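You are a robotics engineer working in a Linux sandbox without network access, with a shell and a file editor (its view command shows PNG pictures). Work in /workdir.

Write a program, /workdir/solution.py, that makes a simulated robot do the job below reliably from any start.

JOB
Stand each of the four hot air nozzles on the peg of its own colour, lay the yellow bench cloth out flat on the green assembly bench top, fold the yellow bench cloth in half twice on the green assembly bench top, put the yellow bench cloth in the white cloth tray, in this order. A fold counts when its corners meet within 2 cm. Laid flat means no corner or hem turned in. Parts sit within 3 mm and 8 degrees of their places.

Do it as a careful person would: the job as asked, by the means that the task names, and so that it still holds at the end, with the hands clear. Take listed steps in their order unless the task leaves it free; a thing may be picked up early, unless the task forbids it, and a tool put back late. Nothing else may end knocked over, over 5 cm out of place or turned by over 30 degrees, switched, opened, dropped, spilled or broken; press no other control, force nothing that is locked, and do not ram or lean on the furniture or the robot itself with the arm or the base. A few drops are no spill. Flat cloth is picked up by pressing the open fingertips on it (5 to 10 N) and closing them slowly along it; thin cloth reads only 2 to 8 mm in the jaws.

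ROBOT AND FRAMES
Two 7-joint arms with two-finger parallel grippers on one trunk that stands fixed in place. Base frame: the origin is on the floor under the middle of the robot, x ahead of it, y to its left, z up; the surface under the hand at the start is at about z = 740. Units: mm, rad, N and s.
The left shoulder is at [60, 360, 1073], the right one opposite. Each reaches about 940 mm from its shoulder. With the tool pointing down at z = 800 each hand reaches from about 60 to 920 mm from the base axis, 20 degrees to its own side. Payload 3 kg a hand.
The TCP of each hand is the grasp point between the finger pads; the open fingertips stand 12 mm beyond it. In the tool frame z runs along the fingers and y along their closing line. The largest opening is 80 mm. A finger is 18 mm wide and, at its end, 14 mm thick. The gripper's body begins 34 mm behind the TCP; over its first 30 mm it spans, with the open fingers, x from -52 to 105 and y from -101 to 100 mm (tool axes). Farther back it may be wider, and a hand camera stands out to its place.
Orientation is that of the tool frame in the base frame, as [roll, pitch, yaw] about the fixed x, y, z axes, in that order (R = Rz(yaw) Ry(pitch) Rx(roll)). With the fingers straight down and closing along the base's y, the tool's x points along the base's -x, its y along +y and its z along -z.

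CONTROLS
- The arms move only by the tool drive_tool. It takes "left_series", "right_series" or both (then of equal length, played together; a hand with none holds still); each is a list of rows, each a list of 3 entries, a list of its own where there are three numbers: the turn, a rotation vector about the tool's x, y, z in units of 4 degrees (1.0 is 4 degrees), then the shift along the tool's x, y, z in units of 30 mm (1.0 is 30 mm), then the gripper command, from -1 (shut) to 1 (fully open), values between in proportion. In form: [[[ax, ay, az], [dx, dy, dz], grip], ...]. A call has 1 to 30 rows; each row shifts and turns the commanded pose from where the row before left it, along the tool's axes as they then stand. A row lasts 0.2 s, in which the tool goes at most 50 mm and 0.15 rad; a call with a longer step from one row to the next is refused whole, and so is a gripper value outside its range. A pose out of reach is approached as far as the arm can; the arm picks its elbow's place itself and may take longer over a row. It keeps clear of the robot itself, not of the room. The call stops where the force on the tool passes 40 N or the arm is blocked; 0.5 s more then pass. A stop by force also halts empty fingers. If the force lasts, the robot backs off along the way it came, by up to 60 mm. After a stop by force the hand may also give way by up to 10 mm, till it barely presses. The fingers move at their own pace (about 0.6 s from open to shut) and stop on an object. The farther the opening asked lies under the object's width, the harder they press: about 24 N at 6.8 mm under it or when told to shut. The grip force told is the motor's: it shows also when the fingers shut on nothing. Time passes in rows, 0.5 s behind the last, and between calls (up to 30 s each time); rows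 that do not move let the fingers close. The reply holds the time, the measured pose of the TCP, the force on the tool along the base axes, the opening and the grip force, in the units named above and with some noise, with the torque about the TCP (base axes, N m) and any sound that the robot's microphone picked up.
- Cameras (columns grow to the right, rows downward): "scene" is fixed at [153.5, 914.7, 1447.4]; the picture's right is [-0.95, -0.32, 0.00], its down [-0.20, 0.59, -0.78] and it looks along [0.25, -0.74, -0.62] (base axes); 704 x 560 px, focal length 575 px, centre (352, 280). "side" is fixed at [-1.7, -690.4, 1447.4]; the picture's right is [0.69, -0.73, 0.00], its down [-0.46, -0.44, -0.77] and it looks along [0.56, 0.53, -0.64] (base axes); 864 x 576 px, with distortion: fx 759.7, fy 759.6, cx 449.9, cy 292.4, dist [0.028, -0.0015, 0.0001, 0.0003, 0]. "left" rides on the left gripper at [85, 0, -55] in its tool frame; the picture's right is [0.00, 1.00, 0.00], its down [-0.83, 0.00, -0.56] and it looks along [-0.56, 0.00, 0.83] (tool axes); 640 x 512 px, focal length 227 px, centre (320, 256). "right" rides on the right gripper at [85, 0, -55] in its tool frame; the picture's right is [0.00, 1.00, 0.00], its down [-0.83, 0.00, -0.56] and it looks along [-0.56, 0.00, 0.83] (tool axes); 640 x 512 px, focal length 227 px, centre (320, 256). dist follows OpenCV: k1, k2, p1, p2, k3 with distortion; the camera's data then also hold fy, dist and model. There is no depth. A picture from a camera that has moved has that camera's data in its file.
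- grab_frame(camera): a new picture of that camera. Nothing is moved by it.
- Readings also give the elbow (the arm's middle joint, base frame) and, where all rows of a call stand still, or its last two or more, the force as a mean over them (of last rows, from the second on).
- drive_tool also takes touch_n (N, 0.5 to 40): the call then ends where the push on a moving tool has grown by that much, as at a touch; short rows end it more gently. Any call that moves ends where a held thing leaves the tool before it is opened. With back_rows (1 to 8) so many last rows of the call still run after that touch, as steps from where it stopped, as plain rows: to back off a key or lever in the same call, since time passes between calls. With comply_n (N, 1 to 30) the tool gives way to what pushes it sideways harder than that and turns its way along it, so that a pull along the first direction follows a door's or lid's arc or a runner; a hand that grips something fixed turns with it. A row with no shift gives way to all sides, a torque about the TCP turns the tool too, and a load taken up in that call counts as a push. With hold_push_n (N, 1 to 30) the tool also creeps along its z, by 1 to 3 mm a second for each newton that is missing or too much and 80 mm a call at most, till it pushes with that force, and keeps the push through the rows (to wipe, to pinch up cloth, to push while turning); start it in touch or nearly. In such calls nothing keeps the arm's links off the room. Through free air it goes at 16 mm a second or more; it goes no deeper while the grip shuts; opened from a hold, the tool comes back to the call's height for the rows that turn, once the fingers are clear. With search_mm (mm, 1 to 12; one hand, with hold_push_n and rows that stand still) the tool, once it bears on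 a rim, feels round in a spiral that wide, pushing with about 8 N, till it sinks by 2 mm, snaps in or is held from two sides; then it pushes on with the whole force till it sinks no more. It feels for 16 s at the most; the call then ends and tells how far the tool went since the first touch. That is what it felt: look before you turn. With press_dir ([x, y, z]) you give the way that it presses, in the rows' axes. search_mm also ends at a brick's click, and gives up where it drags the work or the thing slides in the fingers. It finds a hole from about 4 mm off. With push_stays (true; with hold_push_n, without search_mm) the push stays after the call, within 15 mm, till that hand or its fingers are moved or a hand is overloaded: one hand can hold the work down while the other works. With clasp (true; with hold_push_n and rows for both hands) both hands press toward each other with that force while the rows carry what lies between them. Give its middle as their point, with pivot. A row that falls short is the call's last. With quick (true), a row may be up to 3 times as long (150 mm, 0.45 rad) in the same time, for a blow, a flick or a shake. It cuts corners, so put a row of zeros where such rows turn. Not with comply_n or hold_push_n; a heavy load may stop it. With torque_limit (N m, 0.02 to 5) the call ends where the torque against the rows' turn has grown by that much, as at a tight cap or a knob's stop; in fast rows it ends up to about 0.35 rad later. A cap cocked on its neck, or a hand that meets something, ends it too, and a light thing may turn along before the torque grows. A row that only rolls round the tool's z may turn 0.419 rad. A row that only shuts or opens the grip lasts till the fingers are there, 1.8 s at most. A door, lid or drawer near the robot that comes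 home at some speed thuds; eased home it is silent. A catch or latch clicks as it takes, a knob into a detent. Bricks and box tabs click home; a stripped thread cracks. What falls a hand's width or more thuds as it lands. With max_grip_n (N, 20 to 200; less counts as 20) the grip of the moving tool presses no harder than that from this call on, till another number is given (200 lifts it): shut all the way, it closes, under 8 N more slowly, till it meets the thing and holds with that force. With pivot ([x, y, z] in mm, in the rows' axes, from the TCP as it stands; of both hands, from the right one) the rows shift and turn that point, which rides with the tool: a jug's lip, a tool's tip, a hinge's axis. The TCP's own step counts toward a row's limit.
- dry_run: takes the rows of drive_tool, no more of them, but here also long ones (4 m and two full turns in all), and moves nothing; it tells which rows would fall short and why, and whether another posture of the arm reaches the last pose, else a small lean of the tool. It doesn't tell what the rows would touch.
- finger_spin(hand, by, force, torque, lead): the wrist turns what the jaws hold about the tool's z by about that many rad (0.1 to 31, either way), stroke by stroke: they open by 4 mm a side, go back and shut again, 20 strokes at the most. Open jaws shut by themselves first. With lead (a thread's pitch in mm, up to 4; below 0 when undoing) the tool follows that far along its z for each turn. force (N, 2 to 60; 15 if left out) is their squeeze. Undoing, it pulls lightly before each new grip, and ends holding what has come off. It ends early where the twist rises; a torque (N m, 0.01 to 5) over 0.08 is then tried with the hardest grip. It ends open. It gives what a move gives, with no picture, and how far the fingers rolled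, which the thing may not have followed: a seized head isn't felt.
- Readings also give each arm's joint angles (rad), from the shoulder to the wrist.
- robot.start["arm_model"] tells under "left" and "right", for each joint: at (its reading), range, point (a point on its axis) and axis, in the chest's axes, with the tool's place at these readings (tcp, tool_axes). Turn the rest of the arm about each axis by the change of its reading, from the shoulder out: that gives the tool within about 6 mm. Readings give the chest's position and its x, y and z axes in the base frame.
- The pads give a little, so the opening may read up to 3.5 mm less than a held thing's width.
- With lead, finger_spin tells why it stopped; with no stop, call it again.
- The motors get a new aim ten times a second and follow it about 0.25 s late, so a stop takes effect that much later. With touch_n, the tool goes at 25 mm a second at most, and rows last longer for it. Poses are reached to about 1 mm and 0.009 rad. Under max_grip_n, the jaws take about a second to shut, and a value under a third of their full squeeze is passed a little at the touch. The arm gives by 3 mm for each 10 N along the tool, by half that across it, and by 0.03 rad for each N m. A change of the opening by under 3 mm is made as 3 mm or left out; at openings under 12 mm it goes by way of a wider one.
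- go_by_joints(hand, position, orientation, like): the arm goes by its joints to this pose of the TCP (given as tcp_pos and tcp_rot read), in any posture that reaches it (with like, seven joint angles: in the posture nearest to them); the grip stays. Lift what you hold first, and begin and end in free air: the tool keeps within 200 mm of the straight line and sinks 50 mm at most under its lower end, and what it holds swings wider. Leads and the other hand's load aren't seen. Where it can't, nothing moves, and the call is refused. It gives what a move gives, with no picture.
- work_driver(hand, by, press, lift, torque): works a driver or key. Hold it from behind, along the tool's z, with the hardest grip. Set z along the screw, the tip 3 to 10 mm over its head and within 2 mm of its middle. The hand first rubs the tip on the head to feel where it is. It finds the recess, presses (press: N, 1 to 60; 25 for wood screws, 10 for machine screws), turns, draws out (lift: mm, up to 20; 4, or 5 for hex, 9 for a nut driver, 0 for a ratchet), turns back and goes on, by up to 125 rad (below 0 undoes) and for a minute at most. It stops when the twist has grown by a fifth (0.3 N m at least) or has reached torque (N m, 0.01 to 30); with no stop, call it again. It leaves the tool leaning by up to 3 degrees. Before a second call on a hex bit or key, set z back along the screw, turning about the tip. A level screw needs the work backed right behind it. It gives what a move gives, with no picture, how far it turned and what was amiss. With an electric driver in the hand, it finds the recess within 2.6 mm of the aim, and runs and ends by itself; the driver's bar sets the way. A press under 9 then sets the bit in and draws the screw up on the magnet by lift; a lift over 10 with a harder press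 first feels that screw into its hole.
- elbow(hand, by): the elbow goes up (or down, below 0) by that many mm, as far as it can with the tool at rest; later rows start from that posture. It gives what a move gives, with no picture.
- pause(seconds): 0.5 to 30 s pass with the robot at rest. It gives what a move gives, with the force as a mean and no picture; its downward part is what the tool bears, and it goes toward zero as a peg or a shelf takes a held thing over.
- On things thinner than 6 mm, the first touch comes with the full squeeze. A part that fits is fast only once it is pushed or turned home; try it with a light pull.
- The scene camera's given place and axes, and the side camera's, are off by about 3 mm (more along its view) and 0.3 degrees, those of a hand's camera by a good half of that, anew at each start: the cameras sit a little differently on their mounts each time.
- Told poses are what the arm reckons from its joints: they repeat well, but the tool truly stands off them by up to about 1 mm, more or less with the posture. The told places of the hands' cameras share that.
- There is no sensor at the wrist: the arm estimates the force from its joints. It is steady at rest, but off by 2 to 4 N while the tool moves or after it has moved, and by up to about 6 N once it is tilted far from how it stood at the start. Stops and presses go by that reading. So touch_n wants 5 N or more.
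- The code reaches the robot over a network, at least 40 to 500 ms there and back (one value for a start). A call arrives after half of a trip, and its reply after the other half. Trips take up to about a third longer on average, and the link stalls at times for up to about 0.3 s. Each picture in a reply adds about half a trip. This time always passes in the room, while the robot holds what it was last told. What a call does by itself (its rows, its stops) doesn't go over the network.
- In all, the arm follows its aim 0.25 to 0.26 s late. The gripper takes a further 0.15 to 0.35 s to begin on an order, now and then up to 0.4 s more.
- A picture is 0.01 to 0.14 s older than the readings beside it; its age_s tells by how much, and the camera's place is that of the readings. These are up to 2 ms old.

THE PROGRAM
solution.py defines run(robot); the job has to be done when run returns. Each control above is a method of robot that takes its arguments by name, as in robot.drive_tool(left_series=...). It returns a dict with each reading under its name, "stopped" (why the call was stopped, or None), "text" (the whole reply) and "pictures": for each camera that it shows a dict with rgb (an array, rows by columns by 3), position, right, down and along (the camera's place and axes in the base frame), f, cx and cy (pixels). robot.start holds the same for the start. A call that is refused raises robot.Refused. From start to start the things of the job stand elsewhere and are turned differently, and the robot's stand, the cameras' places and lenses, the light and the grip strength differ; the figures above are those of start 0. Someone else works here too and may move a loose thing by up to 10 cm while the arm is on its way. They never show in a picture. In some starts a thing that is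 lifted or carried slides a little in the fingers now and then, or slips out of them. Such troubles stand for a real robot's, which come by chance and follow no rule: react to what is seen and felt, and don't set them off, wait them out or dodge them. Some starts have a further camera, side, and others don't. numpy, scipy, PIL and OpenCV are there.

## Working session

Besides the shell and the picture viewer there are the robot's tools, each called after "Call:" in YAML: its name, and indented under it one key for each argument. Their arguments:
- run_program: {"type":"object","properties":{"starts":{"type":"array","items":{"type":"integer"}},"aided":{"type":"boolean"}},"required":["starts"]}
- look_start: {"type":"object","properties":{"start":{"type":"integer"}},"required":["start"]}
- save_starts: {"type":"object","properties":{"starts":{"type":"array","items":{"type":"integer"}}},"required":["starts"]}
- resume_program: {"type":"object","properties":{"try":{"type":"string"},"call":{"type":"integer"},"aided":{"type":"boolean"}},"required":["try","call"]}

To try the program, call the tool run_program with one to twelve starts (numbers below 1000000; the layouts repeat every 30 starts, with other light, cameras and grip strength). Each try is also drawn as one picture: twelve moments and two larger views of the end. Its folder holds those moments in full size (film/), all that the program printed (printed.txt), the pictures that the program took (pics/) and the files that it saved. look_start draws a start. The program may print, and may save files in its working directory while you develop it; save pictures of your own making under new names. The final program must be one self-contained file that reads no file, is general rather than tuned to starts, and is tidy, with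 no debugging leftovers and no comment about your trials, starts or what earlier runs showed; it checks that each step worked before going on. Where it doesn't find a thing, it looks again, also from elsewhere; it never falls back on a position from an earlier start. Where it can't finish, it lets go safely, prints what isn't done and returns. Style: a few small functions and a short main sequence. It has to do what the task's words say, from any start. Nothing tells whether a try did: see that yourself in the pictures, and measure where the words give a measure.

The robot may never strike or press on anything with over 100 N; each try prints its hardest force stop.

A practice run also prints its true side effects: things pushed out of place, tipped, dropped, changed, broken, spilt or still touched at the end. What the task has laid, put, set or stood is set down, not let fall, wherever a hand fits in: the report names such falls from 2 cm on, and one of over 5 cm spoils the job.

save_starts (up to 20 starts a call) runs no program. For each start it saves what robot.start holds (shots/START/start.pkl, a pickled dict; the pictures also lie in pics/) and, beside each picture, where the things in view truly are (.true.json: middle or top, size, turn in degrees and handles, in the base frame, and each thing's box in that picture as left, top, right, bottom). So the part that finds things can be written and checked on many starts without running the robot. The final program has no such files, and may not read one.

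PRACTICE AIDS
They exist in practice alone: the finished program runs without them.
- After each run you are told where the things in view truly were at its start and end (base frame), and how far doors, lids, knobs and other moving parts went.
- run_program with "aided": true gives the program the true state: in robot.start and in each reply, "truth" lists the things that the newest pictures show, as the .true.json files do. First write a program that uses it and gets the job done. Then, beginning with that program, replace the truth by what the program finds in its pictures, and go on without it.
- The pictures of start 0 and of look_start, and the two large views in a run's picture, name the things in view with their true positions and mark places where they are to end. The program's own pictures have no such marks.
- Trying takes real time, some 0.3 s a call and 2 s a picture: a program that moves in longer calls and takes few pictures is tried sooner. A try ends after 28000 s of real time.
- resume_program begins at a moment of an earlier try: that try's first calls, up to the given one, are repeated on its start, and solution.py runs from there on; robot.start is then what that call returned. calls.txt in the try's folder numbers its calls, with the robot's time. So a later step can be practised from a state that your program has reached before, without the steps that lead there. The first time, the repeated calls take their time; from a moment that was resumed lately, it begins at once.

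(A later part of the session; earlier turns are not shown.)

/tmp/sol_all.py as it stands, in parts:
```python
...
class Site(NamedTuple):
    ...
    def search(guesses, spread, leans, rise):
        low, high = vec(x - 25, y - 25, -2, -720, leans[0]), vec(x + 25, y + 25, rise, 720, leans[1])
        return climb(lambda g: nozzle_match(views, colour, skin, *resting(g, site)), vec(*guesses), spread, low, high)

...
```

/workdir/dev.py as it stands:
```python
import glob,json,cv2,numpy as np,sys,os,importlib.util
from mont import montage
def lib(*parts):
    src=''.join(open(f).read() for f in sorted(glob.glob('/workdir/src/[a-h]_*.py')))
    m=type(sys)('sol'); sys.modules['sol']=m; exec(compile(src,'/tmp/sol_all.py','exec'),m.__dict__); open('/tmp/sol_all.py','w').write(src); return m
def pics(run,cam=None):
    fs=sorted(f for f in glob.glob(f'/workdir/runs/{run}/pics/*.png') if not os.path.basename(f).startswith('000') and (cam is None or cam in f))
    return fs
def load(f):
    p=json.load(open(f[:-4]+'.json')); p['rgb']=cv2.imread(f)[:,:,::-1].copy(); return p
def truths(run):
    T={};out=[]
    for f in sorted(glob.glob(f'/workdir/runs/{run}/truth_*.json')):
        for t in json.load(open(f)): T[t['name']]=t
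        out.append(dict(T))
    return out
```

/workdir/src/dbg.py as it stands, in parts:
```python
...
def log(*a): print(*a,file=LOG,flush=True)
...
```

View /workdir/start0/pics/000_scene.png

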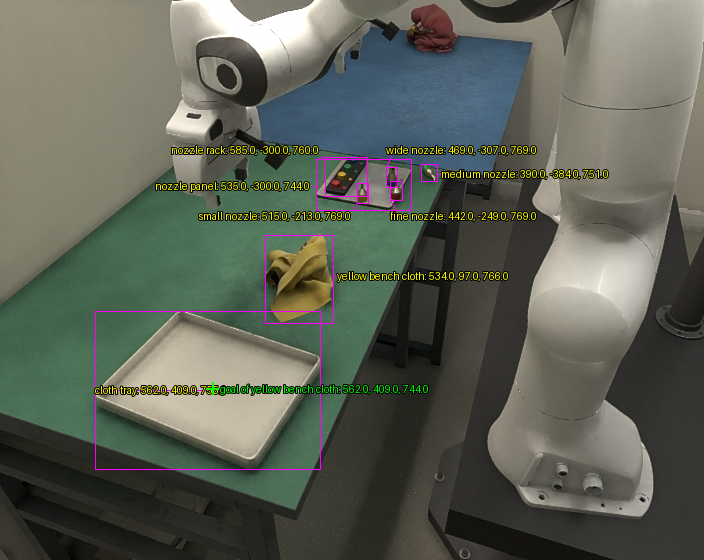

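```bash
cd /workdir; python3 - <<'E'
import re
for st in (12,14,2):
    print('==',st); out=[];pq=None
    for l in open(f'runs/035_start{st}/log.txt'):
        m=re.search(r'#(\d+) .*\|r \[([^\]]*)\].*q\[([^\]]*)\]',l)
        if m:
            q=eval(m[3]); p=[round(x) for x in eval(m[2])]
            if pq is None or abs(q[2]-pq[2])>.25: out.append(f'#{m[1]} {p} {q[:3]}'.replace(', ',',')); pq=q
    print(' | '.join(out))
E
tail -n 12 runs/035_start12/log.txt | cut -c1-330
```

```text
== 12
#2 [560,-330,900] (0.1,0.1,0.0) | #18 [520,-399,844] (0.2,0.2,-0.3) | #24 [587,-234,844] (0.2,0.4,0.0) | #37 [455,-378,845] (0.2,0.1,-0.3) | #66 [586,-367,864] (0.6,0.3,-0.6) | #69 [497,-370,928] (0.9,-0.1,-0.9) | #73 [512,-165,844] (1.1,0.3,-0.6) | #75 [512,-165,844] (1.4,0.4,-0.9) | #78 [512,-166,758] (1.1,0.6,-0.6) | #80 [511,-166,844] (1.4,0.4,-0.9) | #86 [738,-190,784] (0.4,0.9,-0.4) | #89 [738,-191,865] (0.8,0.9,-0.7) | #90 [607,-300,900] (1.3,0.6,-1.2) | #92 [498,-369,929] (1.9,0.2,-1.9) | #96 [737,-194,844] (2.7,-1.0,-2.2) | #108 [588,-279,865] (2.1,-0.8,-1.9) | #111 [498,-370,929] (1.4,-0.7,-1.5) | #115 [450,-520,1000] (-0.2,-0.3,-0.2)
== 14
#2 [560,-330,900] (0.0,0.1,0.0) | #8 [579,-271,880] (-0.2,0.3,0.3) | #10 [608,-249,899] (0.2,0.3,0.0) | #38 [463,-205,844] (0.7,0.1,-0.3) | #66 [739,-139,758] (0.7,1.4,-0.6) | #68 [739,-139,784] (0.1,0.9,0.2) | #71 [739,-139,864] (0.5,0.8,-0.2) | #72 [608,-250,899] (0.8,0.3,-0.6) | #91 [608,-249,898] (1.3,0.6,-1.1) | #93 [497,-318,928] (2.1,0.2,-1.9) | #99 [404,-262,843] (2.0,0.3,-1.5) | #101 [405,-263,799] (1.4,0.3,-0.9) | #104 [404,-263,843] (2.0,0.2,-1.6) | #105 [737,-138,844] (0.7,0.9,-0.6) | #108 [738,-139,757] (0.3,1.0,-0.1) | #110 [738,-138,783] (0.8,1.5,-0.8) | #116 [498,-318,930] (1.3,-0.2,-1.2) | #118 [568,-248,939] (2.1,-0.5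,-1.8) | #120 [735,-134,844] (2.8,-1.1,-2.2) | #131 [498,-319,931] (1.5,-0.8,-1.5) | #135 [734,-136,844] (2.7,-1.3,-1.9) | #150 [498,-319,930] (1.6,-0.9,-1.5) | #154 [450,-520,1000] (-0.2,-0.3,-0.2)
== 2
#2 [560,-330,901] (-0.0,0.1,0.1) | #29 [610,-398,900] (0.1,0.3,-0.2) | #48 [610,-399,900] (0.4,0.3,-0.5) | #68 [610,-398,899] (0.7,0.4,-0.8) | #74 [405,-300,843] (0.7,-0.0,-0.5) | #79 [406,-301,756] (0.4,0.3,-0.1) | #81 [406,-301,844] (0.7,-0.1,-0.6) | #82 [740,-288,844] (0.3,0.7,-0.2) | #85 [740,-288,758] (-0.2,0.9,0.2) | #87 [739,-288,783] (0.7,1.1,-0.6) | #90 [740,-288,864] (0.3,0.7,-0.2) | #91 [609,-398,899] (0.5,0.3,-0.6) | #97 [740,-284,844] (0.4,0.7,-0.3) | #99 [740,-283,843] (0.6,0.8,-0.6) | #107 [609,-398,900] (1.0,0.5,-1.1) | #113 [684,-323,844] (0.8,0.8,-0.8) | #124 [739,-286,758] (1.0,1.5,-1.1) | #126 [739,-287,783] (0.4,0.9,-0.5) | #129 [739,-288,865] (0.8,0.9,-0.8) | #130 [610,-398,900] (1.1,0.7,-1.2) | #132 [501,-469,930] (1.5,0.2,-1.7) | #134 [570,-399,939] (1.0,0.2,-1.1) | #136 [738,-285,844] (0.7,0.9,-0.7) | #144 [589,-376,844] (1.0,0.7,-1.0) | #150 [609,-399,900] (1.2,0.8,-1.3) | #152 [500,-468,929] (1.4,0.4,-1.6) | #154 [570,-399,939] (1.1,0.2,-1.1) | #156 [450,-520,1000] (0.0,-0.3,-0.4)
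right_tcp_
[ 298] #116 t=226.3 go_by  |r [449.7, -519.5, 1000.2] F[0.1, 0.9, 0.5] o79.9 q[-0.2, -0.3, -0.2, 2.6, -0.1, 0.8, -1.9] 
t: 226.3
left_tcp_pos: [519.9, 300.1, 1060.5]
left_tcp_rot: [-3.136, -0.435, 3.136]
left_force: [0.5, -1.9, 1.5]
left_torque: [0.12, 0.01, 0.02]
left_opening: 79.9
left_grip_force: 0.0
left_joint angles: [0.066, 0.026, 0.042, 2.018, 0.047, 1.529, 0.093]
left_elbow: [150.1, 349.8, 1387.0]
right_tcp_p
```

```bash
cd /workdir; python3 - <<'E'
import glob,json
last=None
for f in sorted(glob.glob('runs/034_start14/truth_*.json')):
    for t in json.load(open(f)):
        if t['name']=='cloth tray' and (t['centre'],t['yaw'])!=last: last=(t['centre'],t['yaw']); print(f[-8:-5],last,end='; ')
E
echo; grep -E "#(51[4-9]|52[0-2]|47[5-9]|480) " runs/034_start14/log.txt | cut -c8-130;  Y=-400,520 X=330,850 python3 cv.py 0.33 5 034_start14:337,469,477,487,497,507,515,528 034_start10:184,346,356,366,464,644,654,692,720 034_start2:418,447 034_start12:236
```

```text
003 ([608.0, 439.0, 755.0], -108.0); 497 ([725.0, 379.0, 939.0], 180.0); 505 ([735.0, 304.0, 756.0], 178.0); 517 ([740.0, 300.0, 755.0], -180.0); 576 ([743.0, 300.0, 755.0], -180.0); 
#475 t=1055.0 drive  |l [623.0, 328.9, 990.6] F[0.7, -3.2, 0.2] o3.5 
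#476 t=1056.9 drive  |r [551.8, 27.8, 998.8] F[0.0, -2.5, -0.8] o80.0 
#477 pic right cloth [[653, 282, 753], [601, 276, 750], [577, 352, 794], [582, 335, 895]] 0.12
#478 t=1061.0 drive  |r [551.5, 27.1, 869.1] F[0.3, -1.8, 1.0] o40.0 
#479 t=1063.1 drive  |r [521.9, -231.9, 978.9] F[1.1, 1.3, -0.1] o80.0 
#480 t=1066.0 drive  |l [622.4, 247.9, 782.2] F[-0.6, -1.3, 1.7] o3.5 
#514 t=1140.4 drive  |l [594.2, 234.1, 1050.3] F[0.4, -0.3, 1.3] o4.0 
#515 t=1141.9 drive  |l [620.0, 325.2, 986.8] F[1.5, -1.0, -0.7] o4.0 
#516 t=1143.9 drive  |r [550.4, 27.1, 998.8] F[1.3, -1.3, 0.0] o80.0 
#517 pic right cloth [[559, 185, 741], [582, 284, 848], [631, 319, 970], [638, 313, 774]] 0.13
#518 t=1145.8 drive  |r [554.5, 50.2, 980.0] F[0.3, 0.2, 1.6] o80.0 {'right hand out of reach, approached as far as the arm
#519 t=1147.7 drive  |r [555.6, 48.1, 999.9] F[-0.2, 0.3, 0.5] o40.0 {'right hand out of reach, approached as far as the ar
#520 t=1150.6 drive  |r [520.4, -231.3, 980.1] F[-0.1, -1.2, -0.6] o80.0 
#521 t=1153.0 drive FORCE-STOP row 7 ( |l [621.8, 245.4, 788.0] F[-2.2, -1.6, 4.5] o4.0 
#522 t=1156.2 drive  |l [621.9, 246.0, 867.2] F[0.8, -1.2, -1.1] o40.0 
18
```

View /workdir/view/a.png

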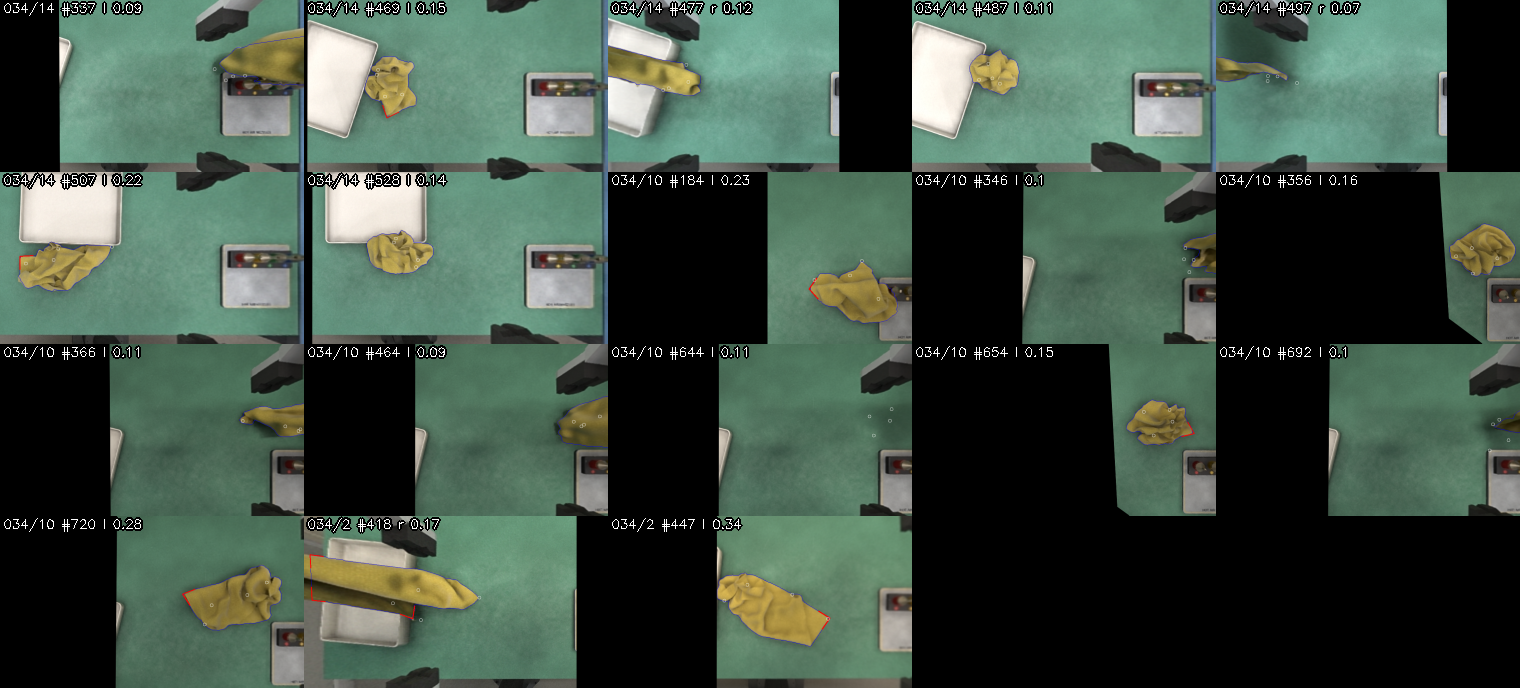

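```bash
cd /workdir; python3 - <<'E'
import re,glob,numpy as np
for d in sorted(glob.glob('runs/034_*')):
    L=open(d+'/log.txt').read().split('\n')
    for i,l in enumerate(L):
        if l.startswith('STEP take_short_hem'):
            out=[]
            prev=[x for x in L[i-8:i] if '|' in x][-1]
            for x in L[i+1:i+4]:
                m=re.findall(r'\|(\w) \[([^\]]*)\] F\[([^\]]*)\] o([\d.]+)',x)
                if len(m)==2: out.append(f"{'T' if 'TOUCH' in x else 'LOST' if 'LEFT-' in x else ''} span {np.linalg.norm(np.array(eval(m[0][1]))-eval(m[1][1])):.0f} F{eval(m[0][2])[1]:.0f},{eval(m[1][2])[1]:.0f} o{m[0][3]},{m[1][3]}")
            print(d[-2:],l.split()[3],' |'.join(out))
E
python3 - <<'E'
import re
L=open('/workdir/runs/034_start2/log.txt').read().split('\n')
for n in (156,157,158,179,180,181,203,204,205,272,273,274,275,309,310,311,312):
    print([re.sub(r'\.\d([],])',r'\1',l[7:150]) for l in L if f' #{n} ' in l and l.startswith('[')][0])
E
```

```text
10 #210  span 330 F-0,0 o3.3,3.5 |T span 361 F-1,2 o3.5,3.5 | span 354 F-2,0 o3.5,3.5
10 #238  span 341 F0,-0 o2.0,3.5 |T span 430 F-3,3 o2.0,3.5 | span 423 F-2,2 o2.0,3.5
10 #401  span 345 F0,-0 o2.4,3.3 |T span 468 F-4,3 o2.4,3.3 | span 464 F-3,2 o2.4,3.3
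10 #513  span 340 F-1,-0 o3.7,2.6 |T span 435 F-4,2 o3.7,2.6 | span 429 F-3,2 o3.7,2.6
10 #552  span 341 F-0,-1 o3.1,1.1 | span 470 F-0,-0 o3.1,1.1 | span 463 F0,-1 o3.1,1.1
12 #142  span 342 F2,2 o3.0,3.6 |T span 448 F-2,3 o3.0,3.6 | span 440 F1,3 o3.0,3.6
12 #258  span 341 F0,1 o2.0,3.0 | span 469 F-2,2 o2.0,3.0 | span 461 F0,1 o2.0,3.0
12 #301  span 342 F-1,1 o5.0,5.9 |LOST span 413 F-2,2 o0.0,5.9 | span 404 F-1,1 o0.0,5.9
12 #379  span 340 F-2,1 o3.3,2.6 |LOST span 453 F-1,1 o0.0,2.6 | span 445 F0,-0 o0.0,2.6
12 #470  span 340 F-0,1 o3.0,4.6 |T span 408 F-3,4 o3.0,4.6 | span 402 F-2,2 o3.0,4.6
12 #514  span 339 F0,1 o3.6,8.6 |T span 405 F-2,2 o3.6,8.9 | span 399 F-0,1 o3.6,8.9
12 #543  span 339 F-0,1 o5.0,3.6 |T span 406 F-4,4 o5.3,3.6 | span 400 F-2,2 o5.3,3.6
12 #640  span 339 F1,1 o3.0,3.0 |T span 436 F-2,2 o3.0,3.0 | span 429 F-2,2 o3.0,3.0
12 #700  span 339 F1,2 o3.3,3.3 |T span 384 F-3,2 o3.3,3.3 | span 373 F-0,1 o3.3,3.3
12 #731  span 342 F1,2 o3.0,3.0 | span 471 F-3,2 o3.0,3.0 | span 461 F-1,2 o3.0,3.0
12 #758  span 341 F1,1 o3.3,2.6 |T span 438 F-3,2 o3.3,2.6 | span 428 F-1,1 o3.3,2.6
14 #198  span 342 F-2,-1 o2.2,2.8 | span 470 F-6,4 o2.3,2.8 | span 459 F-3,1 o2.3,2.8
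14 #241  span 346 F-4,1 o4.1,3.1 |T span 376 F-7,2 o4.1,3.2 | span 372 F-6,3 o4.1,3.1
14 #276  span 342 F-2,0 o2.9,3.4 | span 471 F-6,3 o2.9,3.4 | span 463 F-5,3 o2.9,3.4
14 #360  span 341 F-3,-1 o2.5,4.7 |T span 409 F-2,1 o2.5,4.8 | span 402 F-1,1 o2.5,4.7
14 #389  span 342 F-2,-1 o3.0,3.1 |T span 430 F-5,0 o3.1,3.3 | span 425 F-4,1 o3.1,3.3
14 #601  span 343 F-1,0 o2.3,3.6 |T span 460 F-1,1 o2.1,3.6 | span 450 F-3,0 o2.1,3.6
14 #644  span 341 F-1,-0 o1.9,3.9 |T span 364 F-4,2 o1.9,3.9 | span 358 F-2,2 o1.9,3.9
14 #693  span 339 F-1,2 o2.0,3.6 |T span 369 F-4,2 o2.0,3.7 | span 362 F-3,0 o2.0,3.6
14 #722  span 341 F-2,2 o2.8,3.2 |T span 375 F-4,5 o2.9,3.2 | span 369 F-4,2 o2.9,3.2
14 #751  span 341 F-2,1 o2.8,3.5 |T span 441 F-3,2 o2.8,3.6 | span 434 F-2,1 o2.8,3.6
14 #778  span 341 F-1,1 o2.6,2.8 |T span 372 F-2,0 o2.6,2.8 | span 362 F-2,0 o2.6,2.8
t2 #135  span 341 F0,-1 o3.0,2.2 |T span 463 F-4,2 o3.0,2.2 | span 457 F-3,2 o3.0,2.2
#156 t=363.4 drive  |l [423, 85, 754] F[-0, 0, 3] o35.9 |r [437, -183, 754] F[-1, -0, 0] o35.9 
#157 t=367.6 drive  |l [424, 84, 754] F[0, -1, 3] o0.0 |r [436, -180, 754] F[-0, -0, 0] o0.0 
#158 t=368.7 drive  |l [424, 84, 777] F[0, -1, -0] o0.0 |r [437, -181, 779] F[0, -1, -1] o0.0 
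#179 t=422.1 drive  |l [773, 44, 754] F[-3, -0, 7] o35.9 |r [758, -220, 754] F[-1, 0, 4] o35.9 
#180 t=426.3 drive  |l [774, 42, 754] F[0, -1, 6] o2.4 |r [759, -218, 754] F[-0, -0, 4] o0.0 
#181 t=427.6 drive  |l [773, 41, 775] F[1, -2, -0] o2.4 |r [758, -218, 776] F[-1, -0, -1] o0.0 
#203 t=481.0 drive  |l [472, 124, 754] F[-1, -0, 4] o35.9 |r [428, -136, 753] F[-1, -0, 5] o35.6 
#204 t=489.7 drive  |l [471, 122, 754] F[-0, 0, 3] o0.0 |r [428, -134, 754] F[-1, -1, 6] o3.5 
#205 t=491.4 drive  |l [471, 122, 777] F[0, -2, -0] o0.0 |r [429, -134, 777] F[-0, 0, -0] o2.2 
#272 t=675.4 drive  |l [777, 53, 754] F[-2, -0, 4] o35.9 |r [765, -209, 753] F[-2, -2, 9] o36.2 
#273 t=683.8 drive  |l [777, 51, 754] F[-0, 0, 4] o2.7 |r [765, -208, 754] F[-0, -2, 8] o8.9 
#274 t=685.1 drive LEFT-TOOL row 2 ( |l [776, 51, 775] F[-0, -1, -0] o2.7 |r [764, -206, 775] F[-0, 0, -0] o3.8 
#275 t=686.4 drive  |l [776, 53, 849] F[-1, -1, -0] o2.7 |r [763, -208, 850] F[0, -0, -0] o0.0 
#309 t=762.9 drive  |l [427, 73, 754] F[-0, -0, 6] o35.9 |r [426, -187, 753] F[0, -1, 6] o36.2 
#310 t=771.2 drive FORCE-STOP row 7 ( |l [427, 73, 754] F[-0, -0, 0] o3.0 |r [426, -186, 754] F[-1, -1, 3] o2.4 
#311 t=772.3 drive  |l [427, 73, 754] F[-1, 1, 8] o2.2 |r [426, -186, 754] F[-0, -1, 2] o2.4 
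#312 t=773.2 drive FORCE-STOP row 1 ( |l [427, 72, 754] F[0, -1, 0] o2.2 |r [426, -186, 754] F[1, -0, 0] o2.4 
```

```bash
cd /workdir; grep -n "^def pinch" -A24 src/old/e_cloth_do_v1.py; python3 - <<'E'
import re,glob
L=open('/workdir/runs/034_start2/log.txt').read().split('\n')
for n in (154,155,178,202,307,308):
    print([re.sub(r'\.\d([],])',r'\1',l[7:150]) for l in L if f' #{n} ' in l and l.startswith('[')][0])
L=open('/workdir/runs/033_start1/log.txt').read().split('\n')
for l in L[:8]: print(l[7:150])
E
grep -c TOUCH runs/034_start*/log.txt; grep -l hold_push runs/*/solution.py | tr '\n' ' '; grep -n "hold_push_n" runs/00[5-9]_start0/solution.py | head
```

```text
71:def pinch(rig, grips):
72-    """Presses open fingertips on the cloth and closes them slowly; a grip is a pose and its slide meanwhile."""
73-    rig.move({hand: [grip.at_height(860), grip.at_height(785)] for hand, (grip, _) in grips.items()})
74-    if any(length((rig.measured(hand).p - grip.p)[:2]) > 5 for hand, (grip, _) in grips.items()):
75-        raise Slipped
76-    if rig.move({hand: [grip.but(step=8)] for hand, (grip, _) in grips.items()}, touch_n=16):
77-        rig.move({hand: [rig.aim[hand].moved(-2.5 * UP)] for hand in grips})
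78-    closing = {}
79-    for hand, (grip, slide) in grips.items():
80-        jaws = [*np.linspace(grip.jaw, 13, 7)[1:], 0, 0]
81-        closing[hand] = [rig.aim[hand].moved(slide * (1 - jaw / grip.jaw), jaw=jaw) for jaw in jaws]
82-    if rig.move(closing):
83-        rig.move({hand: [rig.aim[hand].moved(-2 * UP)] * 2 for hand in grips})
84-    hold(rig, {hand: [rig.aim[hand].moved(25 * UP, step=13)] for hand in grips})
85-
86-
87-def release(rig, hands, shift=np.zeros(3)):
88-    opened = {hand: rig.aim[hand].moved(shift, jaw=40) for hand in hands}
89-    rig.move({hand: [pose, pose, pose.moved(30 * UP, step=15), pose.at_height(870)] for hand, pose in opened.items()})
90-
91-
92-def put_down(rig, lane):
93-    """Lays whatever the hands still hold on to the lane and lets go."""
94-    rig.move({hand: [rig.aim[hand].at_height(max(rig.aim[hand].p[2], 830))] for hand in HANDS})
95-    holders = [hand for hand in HANDS if rig.aim[hand].jaw == 0 and rig.opening(hand) > 0.7]
#154 t=360.0 drive  |l [424, 86, 784] F[0, -0, -1] o35.9 |r [437, -182, 785] F[-0, 1, -0] o35.9 
#155 t=362.4 drive TOUCH row 5 ( |l [423, 85, 754] F[-1, 0, 2] o35.9 |r [437, -183, 755] F[-0, 0, -1] o35.9 
#178 t=419.9 drive  |l [773, 44, 786] F[-0, -1, 0] o35.9 |r [758, -220, 786] F[-1, 1, 0] o35.6 
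#202 t=480.1 drive TOUCH row 5 ( |l [472, 124, 754] F[-0, -0, -0] o35.9 |r [428, -136, 754] F[-1, 0, 2] o35.6 
#307 t=759.5 drive  |l [426, 74, 784] F[1, -0, 0] o35.9 |r [426, -186, 785] F[-0, 0, -0] o36.5 
#308 t=761.9 drive TOUCH row 5 ( |l [427, 73, 754] F[0, -1, 1] o35.9 |r [426, -187, 754] F[0, -0, 0] o36.5 
#1 pic left cloth [[755, 51, 741], [512, -118, 745], [509, -125, 747], [751, 45, 741]] 0.51
#2 t=307.1 drive  |l [633.0, 191.6, 785.0] F[2.3, -0.5, -1.6] o55.8 |r [731.4, 51.4, 784.5] F[0.5, 1.7, 0.7] o54.9 
#3 t=309.3 drive  |l [632.8, 191.6, 753.4] F[1.1, -0.4, 4.7] o55.8 |r [731.4, 51.9, 753.7] F[-2.7, -0.4, 8.7] o54.9 
#4 t=312.1 drive  |l [613.8, 177.5, 753.9] F[4.1, -2.1, 7.1] o11.4 |r [710.4, 37.9, 754.6] F[1.3, 2.7, 7.5] o3.6 
#5 t=313.7 drive  |l [611.5, 177.1, 775.3] F[1.3, -1.3, -1.0] o8.7 |r [709.2, 37.0, 774.2] F[0.3, -0.1, -0.4] o3.0 
#6 t=316.8 drive  |l [441.2, 59.6, 764.3] F[3.2, -0.4, -0.9] o8.7 |r [534.7, -83.7, 766.6] F[-0.4, 2.8, 5.8] o3.0 
#7 t=319.5 drive  |l [401.7, 32.4, 850.0] F[2.2, -1.0, -2.8] o79.5 |r [495.1, -111.9, 850.0] F[1.8, 0.6, -0.4] o80.1 
#8 pic right cloth [[516, -112, 760], [516, -114, 744], [512, -120, 746], [512, -109, 758]] 0.27
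runs/034_start10/log.txt:23
runs/034_start12/log.txt:16
runs/034_start14/log.txt:23
runs/034_start2/log.txt:16
runs/006_start0/solution.py runs/007_start0/solution.py runs/008_start0/solution.py runs/009_start0/solution.py runs/010_start0/solution.py runs/011_start0/solution.py runs/012_start0/solution.py runs/013_start0/solution.py runs/014_start1/solution.py runs/014_start10/solution.py runs/014_start13/solution.py runs/014_start18/solution.py runs/014_start25/solution.py runs/014_start3/solution.py runs/015_start0/solution.py runs/015_start1/solution.py runs/015_start10/solution.py runs/015_start13/solution.py runs/015_start14/solution.py runs/015_start18/solution.py runs/015_start21/solution.py runs/015_start25/solution.py runs/015_start28/solution.py runs/015_start3/solution.py runs/015_start4/solution.py runs/015_start5/solution.py runs/016_start0/solution.py runs/016_start18/solution.py runs/016_start21/solution.py runs/016_start28/solution.py runs/017_start0/solution.py runs/017_start1/solution.py runs/017_start10/solution.py runs/018_start1/solution.py runs/019_start1/solution.py runs/020_start1/solution.py runs/021_start1/solution.py runs/022_start1/solution.py runs/023_start1/solution.py runs/024_start1/solution.py runs/025_start1/solution.py runs/026_start1/solution.py runs/027_start1/solution.py runs/028_start1/solution.py runs/029_start1/solution.py runs/030_start1/solution.py runs/031_start1/solution.py runs/032_start1/solution.py runs/033_start1/solution.py runs/034_start10/solution.py runs/034_start12/solution.py runs/034_start14/solution.py runs/034_start2/solution.py runs/035_start12/solution.py runs/035_start14/solution.py runs/035_start2/solution.py runs/006_start0/solution.py:61:    rep=b.take(b.r.drive_tool(**ser,hold_push_n=push),'pinch',hands)
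runs/007_start0/solution.py:61:    rep=b.take(b.r.drive_tool(**ser,hold_push_n=push),'pinch',hands)
runs/007_start0/solution.py:85:    rep=b.take(b.r.drive_tool(**ser,hold_push_n=push),'pinch',hands)
runs/008_start0/solution.py:63:    rep=b.take(b.r.drive_tool(**ser,hold_push_n=push),'pinch',hands)
runs/008_start0/solution.py:89:    rep=b.take(b.r.drive_tool(**ser,hold_push_n=push),'pinch',hands)
runs/009_start0/solution.py:63:    rep=b.take(b.r.drive_tool(**ser,hold_push_n=push),'pinch',hands)
runs/009_start0/solution.py:89:    rep=b.take(b.r.drive_tool(**ser,hold_push_n=push),'pinch',hands)
```

```bash
cd /workdir; Y=-280,280 X=340,860 python3 cv.py 0.62 4 034_start10:420 034_start14:263,294 034_start12:718 034_start2:283,319,369,394
```

```text
8
```

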